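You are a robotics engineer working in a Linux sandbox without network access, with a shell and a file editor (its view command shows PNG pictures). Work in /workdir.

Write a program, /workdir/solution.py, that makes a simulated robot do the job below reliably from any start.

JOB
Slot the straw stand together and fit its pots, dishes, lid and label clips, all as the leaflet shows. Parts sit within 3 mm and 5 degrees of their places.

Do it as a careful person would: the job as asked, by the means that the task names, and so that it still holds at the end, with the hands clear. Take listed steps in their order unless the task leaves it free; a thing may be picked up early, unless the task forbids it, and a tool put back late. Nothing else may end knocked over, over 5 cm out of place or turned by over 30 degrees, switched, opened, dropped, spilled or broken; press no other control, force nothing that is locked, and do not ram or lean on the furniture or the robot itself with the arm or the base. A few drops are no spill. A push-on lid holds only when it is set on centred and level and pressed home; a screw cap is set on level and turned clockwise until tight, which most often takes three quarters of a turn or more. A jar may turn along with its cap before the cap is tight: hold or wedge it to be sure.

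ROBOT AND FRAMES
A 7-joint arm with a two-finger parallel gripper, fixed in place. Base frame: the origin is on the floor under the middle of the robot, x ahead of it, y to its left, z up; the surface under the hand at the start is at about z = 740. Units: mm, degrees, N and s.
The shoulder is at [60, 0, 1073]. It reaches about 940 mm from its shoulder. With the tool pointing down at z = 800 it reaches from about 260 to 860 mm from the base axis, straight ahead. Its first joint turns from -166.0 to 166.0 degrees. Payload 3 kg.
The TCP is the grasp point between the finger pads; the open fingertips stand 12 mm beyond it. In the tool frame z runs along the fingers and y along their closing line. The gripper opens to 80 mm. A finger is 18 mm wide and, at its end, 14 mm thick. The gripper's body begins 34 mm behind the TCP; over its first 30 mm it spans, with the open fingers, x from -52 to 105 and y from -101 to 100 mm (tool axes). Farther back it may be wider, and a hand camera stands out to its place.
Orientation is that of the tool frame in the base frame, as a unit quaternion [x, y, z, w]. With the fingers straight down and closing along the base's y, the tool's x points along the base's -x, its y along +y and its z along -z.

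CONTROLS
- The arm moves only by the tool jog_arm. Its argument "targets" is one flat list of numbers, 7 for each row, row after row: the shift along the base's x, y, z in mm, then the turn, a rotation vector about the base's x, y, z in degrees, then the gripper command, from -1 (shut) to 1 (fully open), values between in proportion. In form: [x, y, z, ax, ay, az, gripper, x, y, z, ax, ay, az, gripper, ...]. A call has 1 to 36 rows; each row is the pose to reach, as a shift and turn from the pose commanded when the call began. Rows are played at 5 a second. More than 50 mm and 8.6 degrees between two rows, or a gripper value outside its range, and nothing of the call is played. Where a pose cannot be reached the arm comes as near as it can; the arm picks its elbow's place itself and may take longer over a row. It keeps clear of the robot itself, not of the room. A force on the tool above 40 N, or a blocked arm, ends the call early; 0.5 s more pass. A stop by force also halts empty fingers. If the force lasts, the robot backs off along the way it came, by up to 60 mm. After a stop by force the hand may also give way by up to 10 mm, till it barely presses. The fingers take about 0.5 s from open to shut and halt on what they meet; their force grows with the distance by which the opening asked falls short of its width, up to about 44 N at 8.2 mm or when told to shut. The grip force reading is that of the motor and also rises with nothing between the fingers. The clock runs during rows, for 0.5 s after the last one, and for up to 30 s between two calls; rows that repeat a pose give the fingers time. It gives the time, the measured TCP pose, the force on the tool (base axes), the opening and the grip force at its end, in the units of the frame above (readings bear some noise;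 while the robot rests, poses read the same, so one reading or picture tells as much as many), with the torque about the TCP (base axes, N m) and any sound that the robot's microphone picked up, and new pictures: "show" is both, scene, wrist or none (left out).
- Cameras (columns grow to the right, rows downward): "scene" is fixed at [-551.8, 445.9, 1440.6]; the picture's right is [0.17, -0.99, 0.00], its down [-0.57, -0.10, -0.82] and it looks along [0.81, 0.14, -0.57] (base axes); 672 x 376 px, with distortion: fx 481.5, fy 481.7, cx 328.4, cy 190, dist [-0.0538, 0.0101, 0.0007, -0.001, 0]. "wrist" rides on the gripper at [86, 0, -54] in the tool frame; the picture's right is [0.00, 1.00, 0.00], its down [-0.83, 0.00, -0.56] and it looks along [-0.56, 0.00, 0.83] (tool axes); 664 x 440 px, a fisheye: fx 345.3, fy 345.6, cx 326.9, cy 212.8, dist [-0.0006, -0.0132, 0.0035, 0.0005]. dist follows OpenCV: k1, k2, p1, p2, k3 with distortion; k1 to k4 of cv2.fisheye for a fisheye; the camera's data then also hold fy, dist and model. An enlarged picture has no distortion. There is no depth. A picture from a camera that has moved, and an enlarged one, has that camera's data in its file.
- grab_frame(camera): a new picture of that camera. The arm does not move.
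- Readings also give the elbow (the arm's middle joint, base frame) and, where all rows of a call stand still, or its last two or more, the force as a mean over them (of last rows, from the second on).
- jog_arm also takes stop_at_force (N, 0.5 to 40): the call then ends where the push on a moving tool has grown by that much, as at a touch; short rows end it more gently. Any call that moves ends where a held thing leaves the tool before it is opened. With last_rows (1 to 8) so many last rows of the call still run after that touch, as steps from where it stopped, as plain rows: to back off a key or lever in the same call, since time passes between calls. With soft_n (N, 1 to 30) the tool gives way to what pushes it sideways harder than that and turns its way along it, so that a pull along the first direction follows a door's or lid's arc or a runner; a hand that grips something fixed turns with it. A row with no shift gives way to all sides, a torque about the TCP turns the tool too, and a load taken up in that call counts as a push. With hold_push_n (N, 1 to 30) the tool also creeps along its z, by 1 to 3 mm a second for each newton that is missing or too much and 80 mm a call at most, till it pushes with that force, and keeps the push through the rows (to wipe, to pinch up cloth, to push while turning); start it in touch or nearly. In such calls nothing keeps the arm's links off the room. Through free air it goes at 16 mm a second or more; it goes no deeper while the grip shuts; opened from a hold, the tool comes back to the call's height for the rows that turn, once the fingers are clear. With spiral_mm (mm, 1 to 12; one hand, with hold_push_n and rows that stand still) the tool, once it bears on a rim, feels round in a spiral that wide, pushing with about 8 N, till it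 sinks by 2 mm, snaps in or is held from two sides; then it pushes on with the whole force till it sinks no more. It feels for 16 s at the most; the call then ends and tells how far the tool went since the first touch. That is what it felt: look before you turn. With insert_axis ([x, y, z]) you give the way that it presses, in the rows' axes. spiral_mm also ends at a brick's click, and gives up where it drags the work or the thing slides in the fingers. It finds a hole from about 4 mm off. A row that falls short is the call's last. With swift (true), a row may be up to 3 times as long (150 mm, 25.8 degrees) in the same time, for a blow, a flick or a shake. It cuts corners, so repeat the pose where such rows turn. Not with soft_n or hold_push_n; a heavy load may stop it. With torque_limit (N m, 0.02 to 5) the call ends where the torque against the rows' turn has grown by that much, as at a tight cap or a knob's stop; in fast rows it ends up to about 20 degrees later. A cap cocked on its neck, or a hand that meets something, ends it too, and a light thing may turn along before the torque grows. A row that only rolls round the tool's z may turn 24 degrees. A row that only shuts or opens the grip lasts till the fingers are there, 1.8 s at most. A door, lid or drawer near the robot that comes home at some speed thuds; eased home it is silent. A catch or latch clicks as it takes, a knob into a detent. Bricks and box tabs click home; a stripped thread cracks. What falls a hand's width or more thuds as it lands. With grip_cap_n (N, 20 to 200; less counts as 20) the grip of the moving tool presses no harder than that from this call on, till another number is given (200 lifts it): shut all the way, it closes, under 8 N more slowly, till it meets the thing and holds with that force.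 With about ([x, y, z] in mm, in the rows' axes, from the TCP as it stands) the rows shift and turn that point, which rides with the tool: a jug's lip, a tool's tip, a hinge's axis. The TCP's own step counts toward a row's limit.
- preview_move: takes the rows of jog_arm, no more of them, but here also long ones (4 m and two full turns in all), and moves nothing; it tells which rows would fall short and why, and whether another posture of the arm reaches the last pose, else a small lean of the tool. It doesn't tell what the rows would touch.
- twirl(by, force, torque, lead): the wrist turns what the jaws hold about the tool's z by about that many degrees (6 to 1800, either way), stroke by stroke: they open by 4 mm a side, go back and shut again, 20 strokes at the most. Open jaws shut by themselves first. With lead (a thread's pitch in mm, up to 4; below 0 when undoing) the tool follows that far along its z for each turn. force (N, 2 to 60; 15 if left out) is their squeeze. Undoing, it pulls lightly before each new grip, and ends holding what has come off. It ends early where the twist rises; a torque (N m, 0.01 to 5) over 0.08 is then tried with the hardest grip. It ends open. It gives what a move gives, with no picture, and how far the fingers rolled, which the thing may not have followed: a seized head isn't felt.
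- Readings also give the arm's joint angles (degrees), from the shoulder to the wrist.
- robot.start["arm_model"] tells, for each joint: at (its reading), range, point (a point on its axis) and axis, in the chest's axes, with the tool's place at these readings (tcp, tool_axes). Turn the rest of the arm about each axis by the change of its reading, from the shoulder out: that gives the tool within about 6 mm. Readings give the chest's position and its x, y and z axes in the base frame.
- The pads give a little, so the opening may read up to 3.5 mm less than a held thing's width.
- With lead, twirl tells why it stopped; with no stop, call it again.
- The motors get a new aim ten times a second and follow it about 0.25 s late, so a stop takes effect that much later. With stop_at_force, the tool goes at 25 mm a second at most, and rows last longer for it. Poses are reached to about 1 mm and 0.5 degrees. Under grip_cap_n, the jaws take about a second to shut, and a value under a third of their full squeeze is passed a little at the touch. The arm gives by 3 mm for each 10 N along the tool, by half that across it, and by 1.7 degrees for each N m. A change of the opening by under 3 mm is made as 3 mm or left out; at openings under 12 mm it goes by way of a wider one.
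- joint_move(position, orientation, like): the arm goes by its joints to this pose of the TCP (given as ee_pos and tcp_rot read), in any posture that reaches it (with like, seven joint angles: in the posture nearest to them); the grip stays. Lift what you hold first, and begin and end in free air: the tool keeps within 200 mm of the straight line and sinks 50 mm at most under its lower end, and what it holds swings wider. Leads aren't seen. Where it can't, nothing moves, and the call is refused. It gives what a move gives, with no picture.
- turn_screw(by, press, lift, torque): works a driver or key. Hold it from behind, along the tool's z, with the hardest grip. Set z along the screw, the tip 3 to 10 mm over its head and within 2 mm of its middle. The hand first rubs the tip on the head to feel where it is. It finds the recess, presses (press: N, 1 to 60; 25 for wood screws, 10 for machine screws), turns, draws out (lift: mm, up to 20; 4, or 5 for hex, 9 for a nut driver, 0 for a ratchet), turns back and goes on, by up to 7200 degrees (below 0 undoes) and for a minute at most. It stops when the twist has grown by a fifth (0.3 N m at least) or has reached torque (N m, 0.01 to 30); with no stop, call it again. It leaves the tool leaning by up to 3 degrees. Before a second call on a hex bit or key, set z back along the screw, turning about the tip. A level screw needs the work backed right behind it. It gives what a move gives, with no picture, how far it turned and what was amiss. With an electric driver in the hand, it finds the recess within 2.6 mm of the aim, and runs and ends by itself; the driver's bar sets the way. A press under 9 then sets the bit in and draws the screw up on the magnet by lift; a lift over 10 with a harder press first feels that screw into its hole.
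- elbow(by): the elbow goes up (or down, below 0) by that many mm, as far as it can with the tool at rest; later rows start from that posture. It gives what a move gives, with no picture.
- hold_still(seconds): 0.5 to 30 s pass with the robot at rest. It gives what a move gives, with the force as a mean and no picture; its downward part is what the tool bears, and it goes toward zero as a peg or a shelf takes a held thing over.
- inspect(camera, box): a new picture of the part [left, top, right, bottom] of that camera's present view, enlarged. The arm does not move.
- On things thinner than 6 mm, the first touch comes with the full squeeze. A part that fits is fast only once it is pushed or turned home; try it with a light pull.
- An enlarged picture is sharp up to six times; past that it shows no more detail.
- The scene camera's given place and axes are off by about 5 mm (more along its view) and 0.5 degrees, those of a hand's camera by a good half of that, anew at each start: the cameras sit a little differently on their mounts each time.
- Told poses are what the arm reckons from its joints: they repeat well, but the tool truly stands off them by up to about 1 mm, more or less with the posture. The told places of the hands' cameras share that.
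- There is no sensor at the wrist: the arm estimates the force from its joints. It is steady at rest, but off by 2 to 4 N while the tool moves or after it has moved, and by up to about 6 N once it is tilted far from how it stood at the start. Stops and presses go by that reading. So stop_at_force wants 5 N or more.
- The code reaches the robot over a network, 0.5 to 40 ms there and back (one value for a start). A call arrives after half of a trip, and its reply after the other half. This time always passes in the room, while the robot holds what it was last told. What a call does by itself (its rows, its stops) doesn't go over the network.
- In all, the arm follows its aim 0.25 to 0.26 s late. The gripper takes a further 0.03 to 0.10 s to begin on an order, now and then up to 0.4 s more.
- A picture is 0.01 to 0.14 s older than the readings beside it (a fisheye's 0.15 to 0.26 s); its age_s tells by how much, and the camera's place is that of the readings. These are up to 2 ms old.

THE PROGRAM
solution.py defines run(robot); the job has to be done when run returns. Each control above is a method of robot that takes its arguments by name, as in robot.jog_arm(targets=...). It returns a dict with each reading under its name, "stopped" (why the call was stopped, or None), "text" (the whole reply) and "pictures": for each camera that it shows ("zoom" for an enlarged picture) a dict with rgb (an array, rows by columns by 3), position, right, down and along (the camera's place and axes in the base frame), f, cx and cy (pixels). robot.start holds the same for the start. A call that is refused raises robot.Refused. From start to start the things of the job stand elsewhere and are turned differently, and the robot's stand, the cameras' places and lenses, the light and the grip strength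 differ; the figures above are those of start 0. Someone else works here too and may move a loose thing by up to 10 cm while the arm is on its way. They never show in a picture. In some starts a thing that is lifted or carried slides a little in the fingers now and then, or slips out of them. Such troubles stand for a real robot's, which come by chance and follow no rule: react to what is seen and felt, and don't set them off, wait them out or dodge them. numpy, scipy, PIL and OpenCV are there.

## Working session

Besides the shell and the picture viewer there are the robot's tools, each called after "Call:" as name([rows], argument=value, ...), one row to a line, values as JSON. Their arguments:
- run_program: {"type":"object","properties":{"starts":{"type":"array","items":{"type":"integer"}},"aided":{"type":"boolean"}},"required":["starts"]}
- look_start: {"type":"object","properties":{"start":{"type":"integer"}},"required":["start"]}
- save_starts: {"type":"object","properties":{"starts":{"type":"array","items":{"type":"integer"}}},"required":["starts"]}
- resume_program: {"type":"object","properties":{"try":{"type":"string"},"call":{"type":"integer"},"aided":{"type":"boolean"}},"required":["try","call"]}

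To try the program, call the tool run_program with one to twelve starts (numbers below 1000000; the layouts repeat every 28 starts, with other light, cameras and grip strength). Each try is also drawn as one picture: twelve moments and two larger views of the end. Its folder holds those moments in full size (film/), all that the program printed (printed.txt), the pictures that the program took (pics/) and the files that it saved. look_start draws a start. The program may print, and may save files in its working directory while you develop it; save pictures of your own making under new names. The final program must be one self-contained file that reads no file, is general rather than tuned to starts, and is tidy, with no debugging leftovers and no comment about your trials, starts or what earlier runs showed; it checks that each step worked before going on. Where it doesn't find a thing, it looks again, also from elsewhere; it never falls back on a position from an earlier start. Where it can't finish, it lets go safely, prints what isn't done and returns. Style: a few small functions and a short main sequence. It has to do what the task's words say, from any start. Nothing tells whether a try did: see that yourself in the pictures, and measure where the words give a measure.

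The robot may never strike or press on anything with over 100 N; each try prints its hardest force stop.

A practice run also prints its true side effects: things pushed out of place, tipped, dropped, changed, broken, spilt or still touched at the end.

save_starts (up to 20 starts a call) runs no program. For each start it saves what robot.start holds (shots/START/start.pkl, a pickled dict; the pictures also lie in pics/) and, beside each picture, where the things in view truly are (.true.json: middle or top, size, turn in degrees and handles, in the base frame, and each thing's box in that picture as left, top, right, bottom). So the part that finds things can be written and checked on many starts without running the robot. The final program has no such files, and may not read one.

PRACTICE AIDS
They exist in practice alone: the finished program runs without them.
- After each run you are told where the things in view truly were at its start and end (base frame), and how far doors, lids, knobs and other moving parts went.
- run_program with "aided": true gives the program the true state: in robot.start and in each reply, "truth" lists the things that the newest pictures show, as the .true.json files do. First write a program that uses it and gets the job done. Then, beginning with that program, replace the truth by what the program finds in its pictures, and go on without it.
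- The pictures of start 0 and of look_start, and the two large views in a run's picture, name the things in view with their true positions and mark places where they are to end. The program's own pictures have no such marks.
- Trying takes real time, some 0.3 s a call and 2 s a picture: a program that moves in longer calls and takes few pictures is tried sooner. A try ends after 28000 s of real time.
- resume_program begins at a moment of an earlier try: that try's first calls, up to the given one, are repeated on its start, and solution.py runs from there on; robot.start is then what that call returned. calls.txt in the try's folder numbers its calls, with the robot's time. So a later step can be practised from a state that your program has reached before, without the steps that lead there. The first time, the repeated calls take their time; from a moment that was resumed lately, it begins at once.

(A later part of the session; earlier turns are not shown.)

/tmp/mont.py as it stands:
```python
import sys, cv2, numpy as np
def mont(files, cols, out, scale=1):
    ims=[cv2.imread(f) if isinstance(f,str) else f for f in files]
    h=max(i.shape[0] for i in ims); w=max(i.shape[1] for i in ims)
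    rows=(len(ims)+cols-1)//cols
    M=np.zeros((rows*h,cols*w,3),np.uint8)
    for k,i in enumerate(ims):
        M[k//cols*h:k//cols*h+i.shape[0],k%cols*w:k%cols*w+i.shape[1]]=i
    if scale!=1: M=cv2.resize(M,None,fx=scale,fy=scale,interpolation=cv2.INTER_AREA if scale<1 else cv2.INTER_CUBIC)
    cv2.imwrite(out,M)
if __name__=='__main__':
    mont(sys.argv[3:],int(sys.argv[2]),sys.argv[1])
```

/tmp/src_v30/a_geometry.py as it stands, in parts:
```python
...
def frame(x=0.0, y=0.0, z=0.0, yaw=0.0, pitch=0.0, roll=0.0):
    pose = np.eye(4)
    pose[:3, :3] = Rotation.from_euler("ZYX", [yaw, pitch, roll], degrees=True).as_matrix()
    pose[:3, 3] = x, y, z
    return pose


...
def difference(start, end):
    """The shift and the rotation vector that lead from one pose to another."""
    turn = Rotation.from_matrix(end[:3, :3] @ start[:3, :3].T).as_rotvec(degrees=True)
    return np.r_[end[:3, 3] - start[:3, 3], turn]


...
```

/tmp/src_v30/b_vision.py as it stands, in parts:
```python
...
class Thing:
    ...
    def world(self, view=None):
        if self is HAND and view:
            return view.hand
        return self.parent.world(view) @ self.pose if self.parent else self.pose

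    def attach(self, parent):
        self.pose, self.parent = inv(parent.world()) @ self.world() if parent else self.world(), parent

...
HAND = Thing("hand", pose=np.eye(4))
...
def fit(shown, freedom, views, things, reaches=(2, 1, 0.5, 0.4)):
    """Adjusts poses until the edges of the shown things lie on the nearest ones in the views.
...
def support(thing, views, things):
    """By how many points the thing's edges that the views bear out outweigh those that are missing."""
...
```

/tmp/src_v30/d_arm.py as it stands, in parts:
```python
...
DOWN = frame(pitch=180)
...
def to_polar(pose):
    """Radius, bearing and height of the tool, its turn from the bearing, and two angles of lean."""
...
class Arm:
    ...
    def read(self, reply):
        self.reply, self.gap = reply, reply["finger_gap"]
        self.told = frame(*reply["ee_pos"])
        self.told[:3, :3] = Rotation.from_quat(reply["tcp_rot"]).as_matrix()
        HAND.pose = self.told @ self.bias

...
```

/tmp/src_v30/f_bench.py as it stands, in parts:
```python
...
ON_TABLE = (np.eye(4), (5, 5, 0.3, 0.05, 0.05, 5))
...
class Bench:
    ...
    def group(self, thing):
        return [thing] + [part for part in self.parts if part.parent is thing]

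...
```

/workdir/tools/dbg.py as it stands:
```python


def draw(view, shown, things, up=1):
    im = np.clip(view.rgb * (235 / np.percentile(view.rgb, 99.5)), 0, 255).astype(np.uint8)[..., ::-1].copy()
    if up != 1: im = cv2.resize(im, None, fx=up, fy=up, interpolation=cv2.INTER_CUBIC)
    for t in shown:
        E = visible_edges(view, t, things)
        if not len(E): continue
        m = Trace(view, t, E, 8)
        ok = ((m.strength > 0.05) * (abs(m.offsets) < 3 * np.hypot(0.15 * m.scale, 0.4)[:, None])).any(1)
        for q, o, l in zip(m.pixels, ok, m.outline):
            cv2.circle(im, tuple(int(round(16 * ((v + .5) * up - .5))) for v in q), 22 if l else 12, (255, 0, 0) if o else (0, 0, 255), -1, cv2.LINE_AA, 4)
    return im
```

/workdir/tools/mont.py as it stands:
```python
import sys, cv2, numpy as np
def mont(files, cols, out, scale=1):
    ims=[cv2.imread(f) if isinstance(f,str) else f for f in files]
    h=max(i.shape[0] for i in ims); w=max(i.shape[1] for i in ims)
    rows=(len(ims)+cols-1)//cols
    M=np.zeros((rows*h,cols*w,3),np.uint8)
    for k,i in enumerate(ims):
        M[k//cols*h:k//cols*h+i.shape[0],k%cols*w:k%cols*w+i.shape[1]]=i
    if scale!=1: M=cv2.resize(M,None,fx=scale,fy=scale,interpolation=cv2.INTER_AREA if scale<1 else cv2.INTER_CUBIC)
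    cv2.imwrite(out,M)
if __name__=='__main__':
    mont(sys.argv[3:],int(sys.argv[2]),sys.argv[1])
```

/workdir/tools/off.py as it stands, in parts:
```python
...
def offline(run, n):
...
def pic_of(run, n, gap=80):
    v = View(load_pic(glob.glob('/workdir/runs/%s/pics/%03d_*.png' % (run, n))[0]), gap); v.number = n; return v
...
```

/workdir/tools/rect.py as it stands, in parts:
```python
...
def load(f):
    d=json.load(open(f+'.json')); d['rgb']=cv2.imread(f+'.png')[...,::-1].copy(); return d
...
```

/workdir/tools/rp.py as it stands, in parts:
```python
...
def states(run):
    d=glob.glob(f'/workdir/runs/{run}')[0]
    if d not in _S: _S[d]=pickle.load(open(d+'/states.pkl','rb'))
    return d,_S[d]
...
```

View /tmp/m.png

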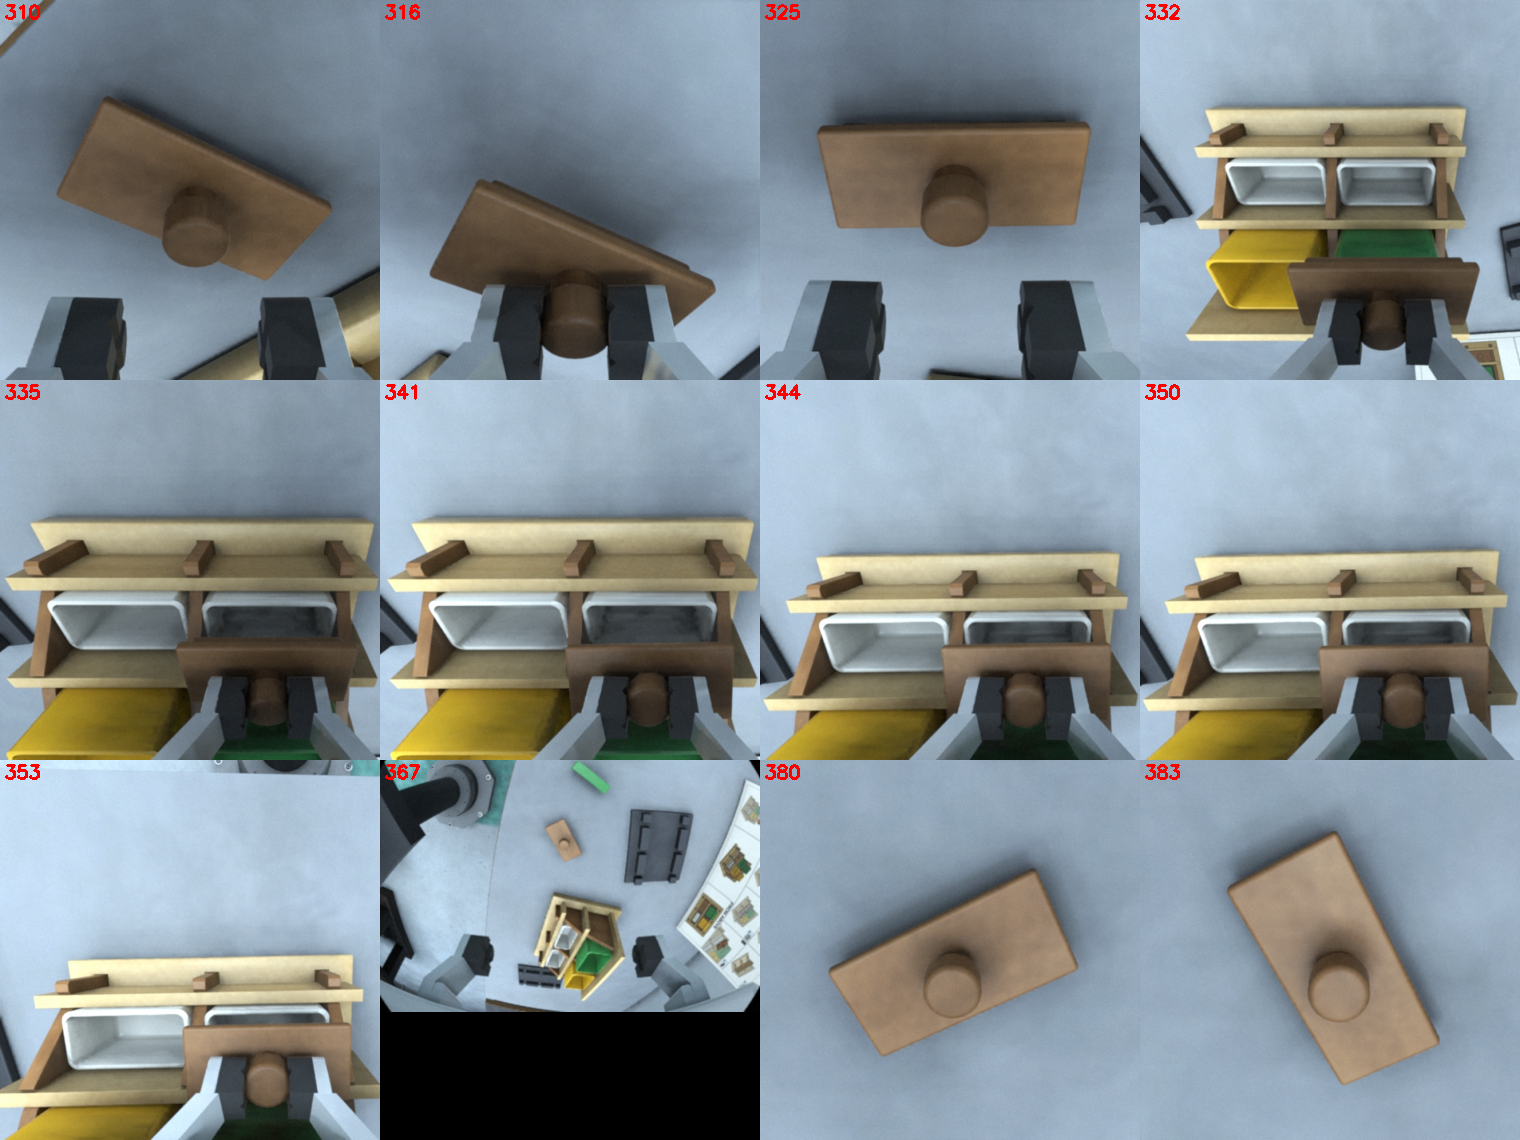

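```bash
cd /workdir && cat tools/off.py; cat tools/o3.py; cat tools/x10.py | head -60; cat tools/mkdev.sh
```

```text
# offline replay of a clean try from its recorded pictures:  off.py RUN [last picture]   (uses the source in SRC)
import glob, sys, pickle, json, os, time
sys.path.insert(0, '/workdir/tools')
for _f in sorted(glob.glob(os.environ.get('SRC', '/workdir/src') + '/*.py')) + ['/workdir/tools/dbg.py']:
    exec(compile(open(_f).read(), _f, 'exec'))
import traceback
from mont import mont
np.set_printoptions(precision=2, suppress=True, linewidth=200)
def log(*w): print('    ', *w, flush=True)
def note(tag, share, change, view, shown, bench):
    print('  ', view.number, tag, shown[0].name, round(share, 2), np.round(change, 2), flush=True)
    cv2.imwrite(OUT + '/d%03d_%s.jpg' % (view.number, tag.split()[0]), draw(view, shown, bench.things))
def state(tag, arm): pass
class End(BaseException): pass
def load_pic(f):
    p = json.load(open(f[:-4] + '.json')); p['rgb'] = cv2.imread(f)[..., ::-1].copy(); return p
class Fake:
    class Refused(Exception): pass
    def __init__(s, d, last):
        s.files = sorted(glob.glob(d + '/pics/*.png'), key=lambda f: int(os.path.basename(f).split('_')[0]))[2:]
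        w = load_pic(d + '/pics/000_wrist.png'); s.k, s.gap, s.last = 0, 80.0, last
        s.pose = View(w, 80).hand
        s.start = s.reply({'wrist': w, 'scene': load_pic(d + '/pics/000_scene.png')})
    def reply(s, pics=None):
        return {'stopped': None, 'ee_pos': s.pose[:3, 3].tolist(), 'tcp_rot': Rotation.from_matrix(s.pose[:3, :3]).as_quat().tolist(), 'finger_gap': s.gap,
                'joint angles': [0] * 7, 'pictures': pics or {}, 'time_s': 0}
    def jog_arm(s, targets, **kw):
        r = np.reshape(targets, (-1, 7))[-1]; n = nudge(r[:6]); p = s.pose.copy(); p[:3, :3] = n[:3, :3] @ p[:3, :3]; p[:3, 3] += r[:3]; s.pose = p
        ask = (r[6] + 1) * 40; g = B[0].grip if B else None
        s.gap = g.width if g and (abs(ask - np.clip(g.width - g.squeeze, 0, 80)) < .01 or B[0].held()) else ask
        return s.reply()
    def hold_still(s, **kw): return s.reply()
    def pic(s, kind):
        if s.k == len(s.files): raise End
        def far(k): return norm(difference(s.pose, View(load_pic(s.files[k]), 80).hand)) + 1000 * (kind not in s.files[k]) + 6 * abs(k - s.k)
        k = min(range(max(s.k - 1, 0), min(s.k + 4, len(s.files))), key=far)
        if k != s.k: print('   SKIP', k - s.k)
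        f = s.files[k]; s.k = k + 1; s.number = int(os.path.basename(f).split('_')[0])
        if s.number > s.last: raise End
        p = load_pic(f); h = View(p, 80).hand; e = difference(s.pose, h)
        if kind not in f or norm(e) > 3: print('   MISMATCH', os.path.basename(f), kind, e.round(1))
        s.pose = h
        return s.reply({kind: p})
    def grab_frame(s, camera): return s.pic('wrist')
    def inspect(s, camera, box): return s.pic('zoom')
B, STATES = [], {}
_view, _init = Arm.view, Bench.__init__
def view_hook(self, picture):
    v = _view(self, picture); v.number = getattr(self.robot, 'number', 0)
    if B:
        b = B[0]; every = [b.base, b.leaflet] + b.rests + b.parts
        STATES[v.number] = dict(gap=self.gap, camera=CAMERA.pose, cast=View.cast, hand=HAND.pose, table=b.table, grip=b.grip and tuple(b.grip),
            things=[(t.pose, 'hand' if t.parent is HAND else every.index(t.parent) if t.parent else None, t in b.things) for t in every])
    return v
def init_hook(self, robot): _init(self, robot); B.append(self)
def offline(run, n):
    "bench and view as they were at picture n of a replayed try"
    d = '/workdir/runs/' + run; S = pickle.load(open('/tmp/off_' + run + '/states.pkl', 'rb')); st = S[n]
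    if not B: B.append(Bench(Fake(d, 0)))
    b = B[0]; every = [b.base, b.leaflet] + b.rests + b.parts; b.things = []
    for t, (pose, par, known) in zip(every, st['things']):
        t.pose = pose; t.parent = HAND if par == 'hand' else None if par is None else every[par]
        if known: b.things.append(t)
    CAMERA.pose, View.cast, HAND.pose, b.table = st['camera'], st['cast'], st['hand'], st['table']
    return b, pic_of(run, n, st['gap'])
def pic_of(run, n, gap=80):
    v = View(load_pic(glob.glob('/workdir/runs/%s/pics/%03d_*.png' % (run, n))[0]), gap); v.number = n; return v
OUT = '/tmp'
if __name__ == '__main__' and sys.argv[0].endswith('off.py'):
    Arm.view, Bench.__init__ = view_hook, init_hook
    OUT = '/tmp/off_' + sys.argv[1]; os.makedirs(OUT, exist_ok=True)
    try: run(Fake('/workdir/runs/' + sys.argv[1], int(sys.argv[2])))
    except End: pass
    pickle.dump(STATES, open(OUT + '/states.pkl', 'wb'))
# writes /tmp/restore.py for a bench set up by hand
def write_restore(b, opening):
    every=[b.base,b.leaflet]+b.rests+b.parts
    L=lambda a:np.round(a,6).tolist()
    things=[(L(t.pose),'hand' if t.parent is HAND else every.index(t.parent) if t.parent else None,t in b.things) for t in every]
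    open('/tmp/restore.py','w').write(f'''

def restore(robot):
    start = robot.grab_frame(camera='wrist'); start['pictures']['scene'] = robot.grab_frame(camera='scene')['pictures']['scene']
    robot.start = {{**robot.start, **start}}
    b = Bench(robot); every = [b.base, b.leaflet] + b.rests + b.parts
    for t, (pose, par, known) in zip(every, {things}):
        t.pose = np.array(pose); t.parent = HAND if par == 'hand' else None if par is None else every[par]
        if known: b.things.append(t)
    CAMERA.pose, View.cast, b.table = np.array({L(CAMERA.pose)}), np.array({L(View.cast)}), np.array({L(b.table)}, np.float32)
    b.arm.opening = {opening}; COUNT[0] = 200
    return b
''')


def _run(robot):
    b = restore(robot)
    recover(b, b.parts[6], Mishap("it is not where it was"), False)
    for part in b.parts[6:]:
        persevere(install, b, part)
    withdraw(b)
#!/bin/bash
cd /workdir; tools/mk.sh tools/dbg.py tools/judge.py tools/dev.py "$@"
```

```bash
cd /workdir && sed -n 791,1274p solution.py
```

```text
# ---------------------------------------------------------------- the parts and how to hold them

# A grip's pose is the tool's in the part's frame. A squeeze below 0 spreads the fingers inside the part.
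# The hand comes from above, or else along the normal; it presses on by push mm before it shuts,
# and in shutting it tips the part by tip degrees.
Grip = namedtuple("Grip", "cost pose width squeeze normal push tip", defaults=(12.0, None, 0.0, 0))
Plan = namedtuple("Plan", "cost grip goal drop seat", defaults=(0, None))  # let go by drop above the goal
NO_PLAN = Plan(np.inf, None, None)
WRIST = Shape([box((-85, 85), (-85, 85), (-80, 80))], spacing=10.0)


def grips(spots, closing, width, squeeze=12.0, sides=(0, 180)):
    """Grips from above at the spots (x, y, z, cost) that lean about the closing line; side 180 has the camera at +x."""
    return [Grip(cost + (lean / 15) ** 2 / 2 + abs(lean) / 20, frame(x, y, z, closing + side, lean) @ DOWN, width, squeeze)
            for x, y, z, cost in spots for side in sides for lean in range(-50, 51, 5)]


def tipping(usual, height, angles):
    """Grips that tip a standing slab toward the arm, for one that is too far off to be taken upright."""
    return [grip._replace(cost=grip.cost + 4 + 1.3 * abs(tip), pose=frame(roll=tip) @ grip.pose, tip=tip,
                          squeeze=grip.squeeze + 2 * height * np.radians(abs(tip)))
            for grip in usual if grip.cost < 5 for angle in angles for tip in (angle, -angle)]


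def holding(grip):
    """The grip as it is once the fingers have shut."""
    return Grip(grip.cost, frame(roll=-grip.tip) @ grip.pose, grip.width) if grip.tip else grip


def all_round(spots, axis, width, step=10):
    """Grips for a fallen part, from all round the axis along which they close."""
    closing = {"x": frame(yaw=90), "y": frame(), "z": frame(roll=90)}[axis]
    turns = [closing @ frame(yaw=side, pitch=lean) @ DOWN for side in (0, 180) for lean in range(0, 360, step)]
    return [Grip(12 + norm(spot[:2]) / 40, frame(*spot) @ turn, width) for spot in spots for turn in turns]


def pinches(spots, leans=range(-45, 46, 15), depths=((10, 0), (6, 0.5), (4.5, 2), (3, 4)), push=2.0):
    """Grips on the edges of a lying slab, at spots (x, from z, to z, cost); depths are the fingertips', with a cost."""
    found = []
    for (x, low, high, cost), (depth, shallow), askew in product(spots, depths, (0, 10, -10, 20, -20)):
        deeper, width = (high - low) * abs(np.sin(np.radians(askew))), (high - low) * np.cos(np.radians(askew))
        for face, side, lean in product((1, -1), (0, 180), leans) if depth + deeper < 19 else ():
            tip = frame(x, face * (4 - depth - deeper / 2), (low + high) / 2, roll=90 * face + askew)
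            found.append(Grip(12 + cost + shallow + abs(askew) / 8 + abs(lean) / 60,
                              tip @ frame(yaw=side, pitch=lean) @ frame(9 * np.sign(lean), 0, -12),
                              width, 12.0, np.array([0, face, 0]), push))
    return found


def slot_pinches(x, low, high):
    """Pinches where the slab is too tall for the hand's span, with a finger's corner in a slot."""
    return pinches([(x, low, high, 6)], (45, -45), [(1.4, 0)], 4.5)


def panel_grips():
    """The usual grips, which let the camera see the near end, and those for a fallen panel."""
    usual = (grips([(18, 0, 66, 0), (18, 0, 73, 1.5), (24, 0, 79, 2), (36, 0, 84, 3)], 0, 8, sides=[180])
             + grips([(12, 0, 66, 3), (12, 0, 73, 4.5), (-26, 0, 61, 5.5)], 0, 8, sides=[0]))
    spots = [(x, 0, z) for x, z in ((-54, 16), (-34, 42), (4, 62), (54, 84), (54, 50), (54, 12), (14, 12), (-24, 12))]
    edges = pinches([(-62.6, 0, 46, 1), (-13, 0, 76, 0)]) + slot_pinches(54, 0, 55)
    return usual + tipping(usual, 100, (4, 6)), all_round(spots, "y", 8, 15) + edges + tipping(usual, 100, (9, 13))


def board_grips(height, slot):
    spots = [(x, 0, height - depth, (x - 40) / 10 + cost) for x in (40, 55, 70)
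             for depth, cost in ((26, 0), (16, 1.5), (8, 3), (3, 4), (0, 5)) if depth < height / 2]
    usual = grips(spots, 0, 8, sides=[180]) + grips(np.array(spots) * (-1, 1, 1, 1), 0, 8, sides=[0])
    faces = all_round(box((-93, -70, -40, 40, 70, 93), [0], (4, 12, height - 12, height - 4)), "y", 8, 15)
    spans = [(x, 0, height, abs(x) / 40) for x in (-95, -60, -20, 20, 60, 95)]
    edges = slot_pinches(0, slot, height) if height > 76 else pinches(spans)
    return usual + tipping(usual, height, (4, 6)), faces + edges + tipping(usual, height, (9, 13))


def tub_grips(width, height, wall=3):
    sides = [(x, side * (width - wall) / 2, height - 5, 3 + abs(x) / 10) for side in (1, -1) for x in (0, 18, -18)]
    ends = [(side * (37 - wall / 2), y, height + rise, cost) for side in (1, -1)
            for y, rise, cost in ((0, -5, 4), (3.5, 3.5, 6), (-3.5, 3.5, 6))]
    inside = [(0, 0, height + rise, cost) for rise, cost in ((-1, 0), (2, 0.5))]
    outside = [(x, 0, height - 10, 2 + abs(x) / 10) for x in (0, 18, -18)]
    lengthwise = [(0, y, height - 6, 8) for y in (0, 6, -6)]
    usual = (grips(inside, 90, 40, -9) + grips(outside, 0, width) + grips(lengthwise, 90, 74)
             + grips(sides, 0, wall) + grips(ends, 90, wall))
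    levels, inset = (8, height - 8), width / 2 - 10
    rescues = (all_round(box((-24, 0, 24), [0], levels), "y", width - 2)
               + all_round(box([0], (-inset, 0, inset), levels), "x", 73)
               + all_round(box((-24, 24), (-inset, inset), [height / 2]), "z", height) * (height < 70))
    return [grip._replace(normal=np.array([0, 0, 1])) for grip in usual], rescues


def lid_grips():
    usual = [grip for closing in range(0, 180, 30)
             for grip in grips([(0, 0, z, abs(closing - 90) / 60 + z / 2 - 13) for z in (26, 28)], closing, 17.4)]
    return usual, (all_round(box((-26, 0, 26), [0], (3, 10, 17)), "y", 36)
                   + all_round(box([0], (-14, 0, 14), (3, 10, 17)), "x", 73.6))


def clip_grips():
    usual = grips([(x, 0, 28, abs(x) / 8) for x in (0, 16, -16)], 0, 14.6)
    return usual, (all_round(box((-22, 0, 22), [0], (7, 27)), "y", 14.6)
                   + all_round(box([0], (-13, -10, 0, 10, 13), (1, 17, 33)), "x", 61.4, 5)
                   + all_round(box((-18, 0, 18), (-13, -10, 10, 13), [17]), "z", 34))


def stance(shape, pitch, roll):
    """The pose of a shape that is turned like this and set down at the origin."""
    turn = frame(pitch=pitch, roll=roll)
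    return frame(*-rotate(turn, shape.middle)[:2], -rotate(turn, shape.corners)[:, 2].min()) @ turn


class Part(Thing):
    """A part of the stand. Its seat is its place on the base, into which it slides by entry mm.

    Its stances are the ways to set it down: upright first, then each a new grip away from the one before."""

    def __init__(self, name, shape, colour, ways, stances, seat, entry, press=0.0):
        super().__init__(name, shape, colour)
        self.grips, self.rescues = (list(some) for some in ways)
        self.stances = [[stance(shape, *turn) for turn in turns] for turns in [[(0, 0)], *stances]]
        self.seat, self.entry, self.press, self.source = seat, entry, press, None
        self.seats = [seat] + [seat @ frame(yaw=180)] * (name != "panel")
        self.drops = (0, 20, 26) if name == "medium board" else (0,)

    def distrust(self, failed):
        """Makes the grips that are like a failed one dearer."""
        for some in self.grips, self.rescues:
            some[:] = [grip._replace(cost=grip.cost + 4 * (abs(grip.pose - failed.pose) < (0.2, 0.2, 0.2, 10)).all())
                       for grip in some]


def make_parts():
    """The parts in the leaflet's order. On the base, x is to the right and y to the back."""
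    on_end, flat = [(90, 0), (-90, 0)], [(0, 90), (0, -90)]
    panel = "panel", panel_shape(), "brown", panel_grips(), [on_end[:1], flat]
    pot, dish = tub_shape(52, 100, 7.8, 1.2), tub_shape(36, 46, 5.5, 0.6)
    boards = (("tall", 120, 45.5, 54, 90), ("medium", 66, 33.5, -8, 66), ("low", 36, 18.5, -54, 36))
    sides = (("green", -42), ("yellow", 42))
    lid_stances = [(0, 35), (0, -35), (50, 0), (-50, 0)], [(0, 119), (0, -119)]
    return ([Part(*panel, frame(x, 0, 8, 90), 10) for x in (0, -84, 84)]
            + [Part(f"{size} board", board_shape(height, slot), "wood", board_grips(height, slot), [on_end, flat],
                    frame(0, y, 18), entry) for size, height, slot, y, entry in boards]
            + [Part(f"{colour} pot", pot, colour, tub_grips(52, 100), [flat + on_end], frame(x, 23, 18), 120) for colour, x in sides]
            + [Part("dish", dish, "white", tub_grips(36, 46), [flat + on_end], frame(x, -31, 18), 66) for _, x in sides]
            + [Part("lid", lid_shape(), "brown", lid_grips(), lid_stances, frame(-42, -31, 56), 28, press=20)]
            + [Part(f"{colour} clip", clip_shape(), colour, clip_grips(), [flat], frame(x, 54, 126), 12, press=15)
               for colour, x in sides])


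def opening_for(grip):
    return min(grip.width + grip.squeeze, 80)


def backed_off(grip, pose, distance):
    """The tool at this distance along its way to or from a part at this pose."""
    tool = pose @ grip.pose
    way = unit((0, 0, 1) - tool[2, 1] * tool[:3, 1]) if grip.normal is None else rotate(pose, grip.normal)
    return frame(*distance * way) @ tool


def clearance(shape, pose, others):
    """How far a shape at this pose stays from the table and the other (shape, pose) pairs, up to 10 mm."""
    points, middle = apply(pose, shape.edges[:, 0]), apply(pose, shape.middle[None])
    least = min(apply(pose, shape.corners)[:, 2].min() - TABLE_Z, 10)
    for other, place in others:
        if least > -2 and norm(apply(place, other.middle[None]) - middle) < shape.radius + other.radius + 10:
            local = apply(inv(place), points)
            near = ((local > other.corners.min(0) - 10) & (local < other.corners.max(0) + 10)).all(1)
            if near.any():
                back = apply(inv(pose) @ place, other.edges[:, 0])
                least = min(least, other.distance(local[near]).min(), shape.distance(back).min())
    return least


def hand_cost(part, grip, pose, others, rise=25):
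    """The cost of having the open hand round the part at this pose; infinite where it can't be."""
    tool, fallen = pose @ grip.pose, pose[2, 2] < 0.99
    lean = np.degrees(np.arccos(np.clip(-tool[2, 2], -1, 1)))
    if lean > 72 or (fallen and grip.tip) or not (within_reach(tool) and within_reach(raised(tool, rise))):
        return np.inf
    hand, near = hand_shape(round(opening_for(grip)), True), [(part.shape, pose)] + others
    room = clearance(hand, tool, near)
    for back, up in ((15, 0), (35, 0), (35, 30), (35, 60)) if fallen else ():
        room = min(room, clearance(hand, raised(backed_off(grip, pose, back), up), near)) if room > 1.8 else room
    if room > 1.8 and grip.squeeze < 0:
        room = min(room, clearance(hand_shape(grip.width + 2), tool, others) + 1)
    if room <= 1.8 or clearance(WRIST, frame(*SHOULDER + wrist_of(tool), to_polar(tool)[1]), others) < 0:
        return np.inf
    return max(4.5 - room, 0) / 2 + max(norm(wrist_of(tool)) - 700, 0) / 5 + max(lean - 45, 0) / 6


def plan_move(part, choice, start, goals, others, drops=(0,)):
    """The best of a choice of grips to take the part from start to one of the goals, or NO_PLAN."""
    best = NO_PLAN
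    for grip in sorted(choice, key=lambda grip: grip.cost):
        if grip.cost >= best.cost:
            break
        upright_enough = [goal for goal in goals if goal[2, :3] @ grip.pose[:3, 2] < -0.3]
        cost = grip.cost + hand_cost(part, grip, start, others) if upright_enough else np.inf
        for drop, goal in product(drops, upright_enough):
            if cost + drop / 5 < best.cost:
                total = cost + drop / 5 + hand_cost(part, holding(grip), raised(goal, drop), others, part.entry + 8)
                if total < best.cost:
                    best = Plan(total, grip, goal, drop)
    return best


# ---------------------------------------------------------------- keeping track of the things

ON_TABLE = (np.eye(4), (5, 5, 0.3, 0.05, 0.05, 5))
# How far a thing may be off its believed pose, as a rule and at the most:
STANDING = (2, 2, 0.3, 0.05, 0.05, 2), (5, 5, 0.1, 0.01, 0.01, 3)
HELD = (1, 0.4, 1, 0.5, 1, 0.5), (5, 0.7, 5, 0.5, 6, 0.5)
SEATED = (1.5, 1.5, 2, 1.5, 1.5, 1), (2, 2, 8, 2, 3, 1)
FOUND = 0.3  # the least score of a search that counts
SEEN, SURE = 0.55, 0.75  # the least share of its outline that shows a thing: where it is expected, and elsewhere


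def corners_of(*things):
    return np.vstack([apply(thing.world(), thing.shape.corners) for thing in things])


def middle_of(thing):
    return apply(thing.world(), thing.shape.middle[None])[0]


def level(thing):
    """A level frame at the thing's middle, in the thing's own frame."""
    return inv(thing.world()) @ frame(*middle_of(thing))


def spots_round(middle, radius, step=10):
    grid = np.mgrid[-radius:radius:step, -radius:radius:step].reshape(2, -1).T
    return middle[:2] + grid[norm(grid, axis=1) < radius]


class Bench:
    """The arm, and what is known of the things on the table."""

    def __init__(self, robot):
        self.arm, self.parts, self.things = Arm(robot), make_parts(), []
        self.grip = self.site = self.table = None
        self.base = Thing("base", base_shape(), "wood")
        self.leaflet = Thing("leaflet", leaflet_shape(), "white")
        self.rests = [Thing(f"{kind} rest", rest_shape(), "black") for kind in ("panel", "board")]
        for k, part in enumerate(self.parts[:6]):
            part.parent, part.pose = self.rests[k // 3], frame(0, 52 - 52 * (k % 3), 8)
        scene = robot.start["pictures"]["scene"]
        eye, along = np.array(scene["position"]), np.array(scene["along"])
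        self.bearing = heading(eye + along * (TABLE_Z - eye[2]) / along[2] - SHOULDER)

    def group(self, thing):
        return [thing] + [part for part in self.parts if part.parent is thing]

    def others(self, *things):
        return [(other.shape, other.world()) for other in self.things if other not in things]

    def inland(self, spots):
        """How far the spots are from the table's edge."""
        return np.array([cv2.pointPolygonTest(self.table, spot, True) for spot in spots])

    @contextmanager
    def foreseen(self, part, base_pose=None):
        """For planning: the table as it will be when it is this part's turn."""
        earlier = self.parts[:self.parts.index(part)]
        before = [(thing, thing.pose, thing.parent) for thing in [self.base] + earlier]
        self.base.pose = self.base.pose if base_pose is None else base_pose
        for other in earlier:
            other.pose, other.parent = other.seat, self.base
        yield
        for thing, pose, parent in before:
            thing.pose, thing.parent = pose, parent

    def held(self):
        return [part for part in self.parts if part.parent is HAND]

    def holds(self):
        """Whether the fingers stand as they do on the gripped part."""
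        return abs(self.arm.gap - self.grip.width) < min(4.5, 0.7 * self.grip.width)

    def floor(self, goal):
        """The tool's height from which on the hand and its load pass over everything."""
        top = corners_of(*(thing for thing in self.things if thing not in self.held() + [self.leaflet]))[:, 2].max()
        load = np.vstack([hand_shape(80, True).corners] + [apply(part.pose, part.shape.corners) for part in self.held()])
        return max(top, TABLE_Z + 100) + 25 - min(rotate(pose, load)[:, 2].min() for pose in (HAND.pose, goal, DOWN))

    def travel(self, goal):
        self.arm.travel(goal, self.floor(goal))

    def sweep(self, radius, shift):
        """Pictures of the whole table, and spots all over it."""
        views = []
        for bearing in self.bearing + shift + np.arange(-48, 49, 16):
            self.arm.travel(from_polar(radius, bearing, 1110, 90, -12, 24), 1050)
            views.append(self.arm.look())
        spots = spots_round(SHOULDER, 1150)
        offsets = spots - SHOULDER[:2]
        return views, spots[(norm(offsets, axis=1) > 300) & (abs(heading(offsets.T) - self.bearing) < 62)]

    def search(self, thing, views, spots, least=FOUND):
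        """Looks for an upright thing together with what stands on it; tells whether it was found."""
        group = self.group(thing)
        shown = [member for member in group if member not in self.rests] or group
        shape = merged(*((t.shape, tuple((np.eye(4) if t is thing else t.pose).ravel())) for t in shown))
        known = [other for other in self.things if other not in group]
        reach, yaws = (1150, self.bearing + np.array([-50, 50])) if thing is self.leaflet else (960, (0, 360))
        spots = spots[norm(spots - SHOULDER[:2], axis=1) < reach]
        pose, merit = standing_pose(shape, {member.colour for member in shown}, spots, yaws, views, known)
        if merit < least:
            return False
        thing.pose, thing.parent, self.things = pose, None, known + group
        return True

    def find(self, things, views, spots):
        """Finds each of the things, from elsewhere where these views don't show it."""
        for thing in things:
            places = [(540, -3), (660, 13)]
            while not self.search(thing, views, spots, least=0.15 if thing is self.leaflet else FOUND):
                if not places:
                    raise Mishap(f"the {thing.name} is not to be seen")
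                views, spots = self.sweep(*places.pop())

    def calibrate(self):
        """Finds how the camera sits on the hand, from pictures of the base from all sides."""
        radius, bearing = to_polar(self.base.world())[:2]
        views = []
        for height, turn in ((1000, 180), (900, 180), (900, 90), (900, 0), (900, -90)):
            self.travel(from_polar(min(radius, 760), bearing, height, turn))
            views.append(self.arm.look(corners_of(self.base)))
        freedom = {self.base: ON_TABLE, CAMERA: (np.eye(4), (3, 3, 3, 0.4, 0.4, 0.4))}
        share = fit([self.base], freedom, views, self.things, (8, 6, 5, 4, 3, 2, 1.2, 0.8, 0.5, 0.4, 0.4))
        return share > 0.7

    def survey(self):
        """Finds all things, and calibrates the camera on the way."""
        for radius, shift in ((600, 5), (560, 13), (640, -3)):
            CAMERA.pose, self.things = LENS, []
            views, spots = self.sweep(radius, shift)
            View.cast = chroma(np.median(np.vstack([view.rgb[20:280, 200:460] for view in views]), (0, 1)))
            self.find([*self.rests[::-1], self.base], views, spots)
            if self.calibrate():
                self.find([*self.rests, *self.parts[6:8], *self.parts[10:], self.leaflet, *self.parts[8:10]], views, spots)
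                self.table = table_outline(views, corners_of(*self.things), self.bearing)
                return
        raise Mishap("the base is not to be seen clearly")

    def look_at(self, point, radius, turn):
        """Brings the camera over what lies within radius of the point, with the hand at this turn."""
        tool = from_polar(*to_polar(frame(*point))[:3], turn)
        slant = rotate(tool, np.array([-0.4, 0, 0.92]))
        pose = frame(*point - (tool @ LENS)[:3, 3]) @ tool
        distance = max(2.5 * radius, 170, (pose[2, 3] - self.floor(tool)) / slant[2])
        if not self.held():
            self.arm.opening = 80
            self.arm.unwind()
        self.travel(frame(*-distance * slant) @ pose)

    def circle(self, point, radius, points=None):
        """Pictures from four sides: whole ones, or enlarged ones of the points."""
        turns, views = [-90, 0, 90, 180], []
        for turn in turns if to_polar(HAND.pose)[3] < 45 else turns[::-1]:
            self.look_at(point, radius, turn)
            views.append(self.arm.look(points))
        return views

    def settle(self, thing, views):
        """Roughly fits a thing that lies on the table, with what it carries."""
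        return fit(self.group(thing), {thing: (level(thing), (5, 5, 0.1, 0.05, 0.05, 5))}, views, self.things, (5, 3, 2, 1.2))

    def refresh(self, view):
        """Follows up the things in view, in case one has been moved."""
        for thing in [t for t in self.things if not t.parent and t is not self.leaflet]:
            if view.shows(view.placing(thing), thing.shape, 30) and len(visible_edges(view, thing, self.things)) > 40:
                before = thing.pose
                share = self.settle(thing, [view])
                if share < SEEN:
                    found = self.search(thing, [view], spots_round(before[:3, 3], 130))
                    if not found or self.settle(thing, [view]) < max(share + 0.15, SEEN):
                        thing.pose = before

    def ranked(self, part, poses, views):
        """The part's poses, each fitted anew and with its share; those that the views bear out best come first."""
        found, middle = [], frame(*part.shape.middle)
        for part.pose in poses:
            with suppress(Lost):
                share = fit([part], {part: (middle, (5, 5, 5, 5, 5, 5))}, views, self.things, (4, 2.5, 1.5, 1, 0.6, 0.4))
                apart = min(norm(middle_of(part) - middle_of(other)) for other in self.things) > 5
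                if apart and share > 0.35 and corners_of(part)[:, 2].min() > TABLE_Z - 6:
                    found.append((support(part, views, self.things), share, part.pose))
        return [entry[1:] for entry in sorted(found, key=lambda entry: -entry[0])]

    def hunt(self, thing, wide):
        """Finds a thing again, however it lies: near where it was, or on the whole table."""
        near = np.r_[middle_of(thing)[:2], TABLE_Z + 30]
        views, spots = self.circle(near, 130), spots_round(near, 280)
        if thing in self.parts:
            thing.attach(None)
            self.things = [other for other in self.things if other is not thing]
        self.refresh(views[0])
        if wide:
            more, spots = self.sweep(600, RANDOM.uniform(-3, 13))
            views += more
        spots = spots[(self.inland(spots) > -20) & (norm(spots - SHOULDER[:2], axis=1) < 950)]
        if not (self.locate(thing, views, spots) if thing in self.parts else self.search(thing, views, spots)):
            raise Lost(thing, f"the {thing.name} is not to be seen")

    def locate(self, part, views, spots):
        """Looks for a fallen part in the views, and at the likeliest places from close by; tells whether it was found."""
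        before, middle = part.pose, frame(*part.shape.middle)
        guesses = [before, self.base.pose @ part.seat] + [part.source] * (part.source is not None)
        guesses += list(fallen_poses(part.shape, part.colour, spots, views, self.things))
        poses = [pose for _, pose in self.ranked(part, guesses, views)]
        flips = [middle @ flip @ inv(middle) for flip in (frame(), frame(yaw=180), frame(pitch=180), frame(roll=180))]
        for _ in range(3):
            if not poses:
                break
            part.pose = poses[0]
            near = [norm(apply(pose, middle[None, :3, 3]) - middle_of(part)) < 25 for pose in poses]
            close = self.circle(middle_of(part), part.shape.radius, corners_of(part))
            for share, part.pose in self.ranked(part, [*poses[0] @ flips, *np.array(poses)[near][1:]], close)[:1]:
                if share > SURE:
                    self.things.append(part)
                    return True
            poses = [pose for pose, tried in zip(poses, near) if not tried]
        part.pose = before
        return False

    def measure(self, part):
        """Measures from close by where a loose part stands."""
        view, before = self.arm.look(corners_of(part)), part.pose
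        share = refit_loose(part, level(part), STANDING, view, self.things)
        if share < SEEN:
            part.pose = before
            raise Mishap("it is not where it was")

    def find_stand(self, views, without=None):
        """Measures where the stand is."""
        before = self.base.pose
        self.base.pose = frame(*before[:2, 3], TABLE_Z, heading(before[:, 0]))
        shown = [member for member in self.group(self.base) if member is not without]
        share = refit(shown, self.base, np.eye(4), STANDING, views, self.things)
        if share < SEEN:
            self.base.pose = before
            raise Lost(self.base, "the stand is not where it was")

    def sight(self, part, *others):
        """Measures how the part sits in the hand, in a picture that also shows the others."""
        view = self.arm.look(corners_of(part, *others))
        if not self.holds():
            raise Mishap("it has slipped out")
        share = refit_loose(part, inv(part.pose), HELD, view, self.things)
        if share < 0.4:
            raise Mishap("it does not sit in the hand as it did")
        return view

    def offset(self, part):
        """How far the part, as it was last measured, is off its seat."""
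        middle = frame(*part.shape.middle)
        return min((difference(self.base.pose @ seat @ middle, part.world() @ middle) for seat in part.seats), key=norm)

    def is_home(self, part):
        off = self.offset(part)
        return norm(off[:2]) < 2.8 and abs(off[2]) < 2.4 and norm(off[3:]) < 4

    def binds(self, part):
        """Whether the part is a board that sticks part of the way down its slots."""
        off = self.offset(part)
        return "board" in part.name and norm(off[:2]) < 5 and off[2] < part.entry - 3 and norm(off[3:]) < 10

    def check(self, part):
        """Makes sure that a part is home: in one picture, or else together with one from the other side."""
        turns = [to_polar(self.base.pose @ frame(yaw=yaw) @ DOWN)[3] for yaw in (55, 125)]
        part.attach(self.base)
        seat, views = min(part.seats, key=lambda seat: norm(difference(seat, part.pose))), []
        for turn in sorted(np.clip(turns, -100, 190), key=lambda turn: abs(turn - 45)):
            part.pose = seat
            self.look_at(middle_of(part), part.shape.radius, turn)
            views.append(self.arm.look(corners_of(part, self.base)))
            self.find_stand(views, part)
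            share = refit([part], part, np.eye(4), SEATED, views, self.things)
            if share > SEEN and self.is_home(part):
                part.pose = seat
                return
        raise Mishap("it is not home")
```

```bash
cd /workdir && export OMP_NUM_THREADS=1; timeout 560 python3 tools/off.py 039_start5013 353 > /tmp/off5013.txt 2>&1; grep -c . /tmp/off5013.txt; tail -48 /tmp/off5013.txt | cut -c1-150
```

```text
282
     pose 0.5 -48 [556. 509. 815.] 0.75
     pose 0.5 -214 [519. 484. 855.] 0.82
     pose 0.6 -74 [508. 454. 802.] -0.79
     pose 0.7 208 [495. 437. 811.] 0.67
     pose 0.74 336 [501. 443. 802.] 0.67
     pose 0.69 60 [557. 494. 816.] 0.82
   SKIP -1
   MISMATCH 332_zoom.png zoom [-19.4   5.1  15.4  -0.1  -0.3  91.5]
   SKIP -1
   MISMATCH 332_zoom.png zoom [-19.4 -14.1  15.4   0.1  -0.2   1.5]
   SKIP -1
   MISMATCH 332_zoom.png zoom [ -0.2 -14.1  15.4   0.3  -0.1 -88.5]
   MISMATCH 335_zoom.png zoom [ 13.4  -0.3 -41.8  -0.    0.2  93.4]
     pose 0.67 175 [501. 443. 802.] 0.67
     pose 0.68 196 [501. 443. 802.] 0.67
     pose 0.66 64 [500. 444. 802.] -0.67
     pose 0.67 -19 [499. 442. 803.] -0.66
     pose 0.69 263 [496. 437. 810.] 0.67
     pose 0.73 218 [505. 448. 794.] 0.67
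     pose 0.7 27 [495. 448. 802.] 0.67
     pose 0.62 -63 [510. 455. 803.] -0.78
   335 located green pot 0.69 [495.98 436.86 810.2   48.24]
   MISMATCH 341_zoom.png zoom [-79.1 -43.9 -60.5   0.1   0.1  91.8]
   MISMATCH 344_zoom.png zoom [-77.5 -69.5 -60.  -10.1  10.2   1.3]
   MISMATCH 350_zoom.png zoom [-51.5 -69.3 -60.2 -15.6  -0.  -88.8]
   MISMATCH 353_zoom.png zoom [ -38.2 -126.8 -121.    16.    28.5   86.3]
     pose 0.57 -56 [556. 495. 817.] 0.85
     pose 0.52 -55 [556. 495. 817.] 0.85
     pose 0.57 -36 [555. 495. 819.] -0.82
     pose 0.54 -38 [554. 492. 820.] -0.84
     pose 0.47 -42 [563. 515. 810.] 0.78
   353 located green pot 0.57 [555.41 495.12 818.69 144.86]
   SKIP -1
   MISMATCH 353_zoom.png zoom [ -61.7 -135.8 -207.5  -16.   -39.4 -170.3]
   SKIP -1
   MISMATCH 353_zoom.png zoom [-49.2 -51.6 -61.9 -18.   18.5   0.2]
   SKIP -1
   MISMATCH 353_zoom.png zoom [  22.2 -100.6 -123.8  -56.9    0.7  -82.9]
   SKIP -1
   MISMATCH 353_zoom.png zoom [  80.7 -135.1 -117.4   26.6   54.3   71.3]
     pose 0.87 128 [541. 485. 804.] 0.95
     pose 0.87 122 [541. 485. 804.] 0.95
     pose 0.96 138 [539. 484. 808.] -0.93
     pose 0.97 142 [540. 485. 807.] -0.93
   353 located green pot 0.97 [539.76 484.86 806.83 158.41]
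green pot: the hand can't get at it
green pot: it can't be slid free
   SKIP 2
```

```bash
cd /workdir && export OMP_NUM_THREADS=1; cat > /tmp/lid1.py <<'EOF'
exec(open('/workdir/tools/off.py').read().split("if __name__")[0])
run_='039_start5013'
S=pickle.load(open('/tmp/off_'+run_+'/states.pkl','rb')); print(sorted(S)[:30])
b,v=offline(run_,sorted(S)[25])
lid=b.parts[10]
b.base.pose=frame(546,433,740,-43)
for p in b.parts[:10]: p.pose,p.parent=p.seat,b.base
b.things=[b.base]+b.parts[:11]
v=pic_of(run_,325,30); HAND.pose=v.hand
print('tool', v.hand[:3,3], to_polar(v.hand))
ims=[]
for n in (332,335,341,344,350,353):
    v=pic_of(run_,n,17); HAND.pose=v.hand
    if n==332:
        lid.parent=None; lid.pose=frame(*(v.hand[:3,3]-(0,0,26)),-43); lid.attach(HAND)
    best=None
    start=lid.pose
    for tilt in range(-30,31,5):
        lid.pose=frame(pitch=tilt)@start
        sh=fit([lid],{lid:(inv(lid.pose),np.array((2,1,2,1,3,1.)))},[v],b.things,(4,3,2,1,.5,.4))
        su=support(lid,[v],b.things)
        if best is None or su>best[0]: best=(su,sh,lid.pose)
    lid.pose=best[2]
    sb=fit(b.group(b.base),{b.base:ON_TABLE},[v],b.things,(4,3,2,1,.5,.4))
    seat=b.base.pose@lid.seat
    g=inv(lid.pose)
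    print(n,'share',round(best[1],2),round(sb,2),'tool in lid',difference(frame(yaw=90)@DOWN,g),'| lid vs seat',difference(np.eye(4),inv(seat)@lid.world()),'| tool vs seat',difference(frame(yaw=90)@DOWN,inv(seat)@v.hand))
    ims.append(draw(v,[lid],b.things))
cv2.imwrite('/tmp/m.png',np.vstack([np.hstack([cv2.resize(i,(500,500)) for i in ims[k:k+3]]) for k in (0,3)]))
EOF
python3 /tmp/lid1.py
```

```text
[4, 7, 11, 14, 18, 21, 25, 29, 32, 36, 40, 44, 51, 54, 61, 65, 77, 82, 85, 92, 95, 103, 107, 110, 117, 120, 123, 126, 133, 136]
tool [319.52 519.95 803.31] [581.12  63.47 803.31 -94.37   0.19  -0.08]
332 share 0.97 0.84 tool in lid [-0.07 -0.46 27.98  0.43  0.01  0.12] | lid vs seat [ -0.27  -1.09 106.58  -0.22  -0.11  -0.23] | tool vs seat [ -0.4   -1.45 134.56   0.22  -0.09  -0.11]
335 share 0.97 0.82 tool in lid [ 0.18  0.03 27.54  0.53  0.09 -0.06] | lid vs seat [ 0.5  -3.61 34.25 -0.66  0.13  0.47] | tool vs seat [ 0.74 -3.26 61.78 -0.14  0.22  0.42]
341 share 0.94 0.84 tool in lid [  0.91   2.62  27.25 -23.66   0.29  -0.81] | lid vs seat [-0.78  5.22 35.69 23.54 -0.2   0.64] | tool vs seat [ 0.07 -3.25 61.73 -0.12  0.12 -0.14]
344 share 0.9 0.75 tool in lid [  0.96   2.03  27.42 -21.06   0.17  -0.99] | lid vs seat [-0.   -0.96 35.1   6.66  0.17  0.44] | tool vs seat [  1.03  -2.12  62.57 -14.4    0.31  -0.51]
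350 share 0.87 0.8 tool in lid [  0.32   2.92  26.04 -25.66   0.39  -1.11] | lid vs seat [ 0.75  0.61 36.09 11.6  -0.32  0.02] | tool vs seat [  0.92  -1.77  62.19 -14.05   0.18  -1.11]
353 share 0.96 0.88 tool in lid [  0.18   3.01  26.06 -25.68   0.18  -1.21] | lid vs seat [-0.6  -1.7  34.49 -0.11  0.71  0.13] | tool vs seat [ -0.1    1.36  60.55 -25.8    0.85  -0.92]
```

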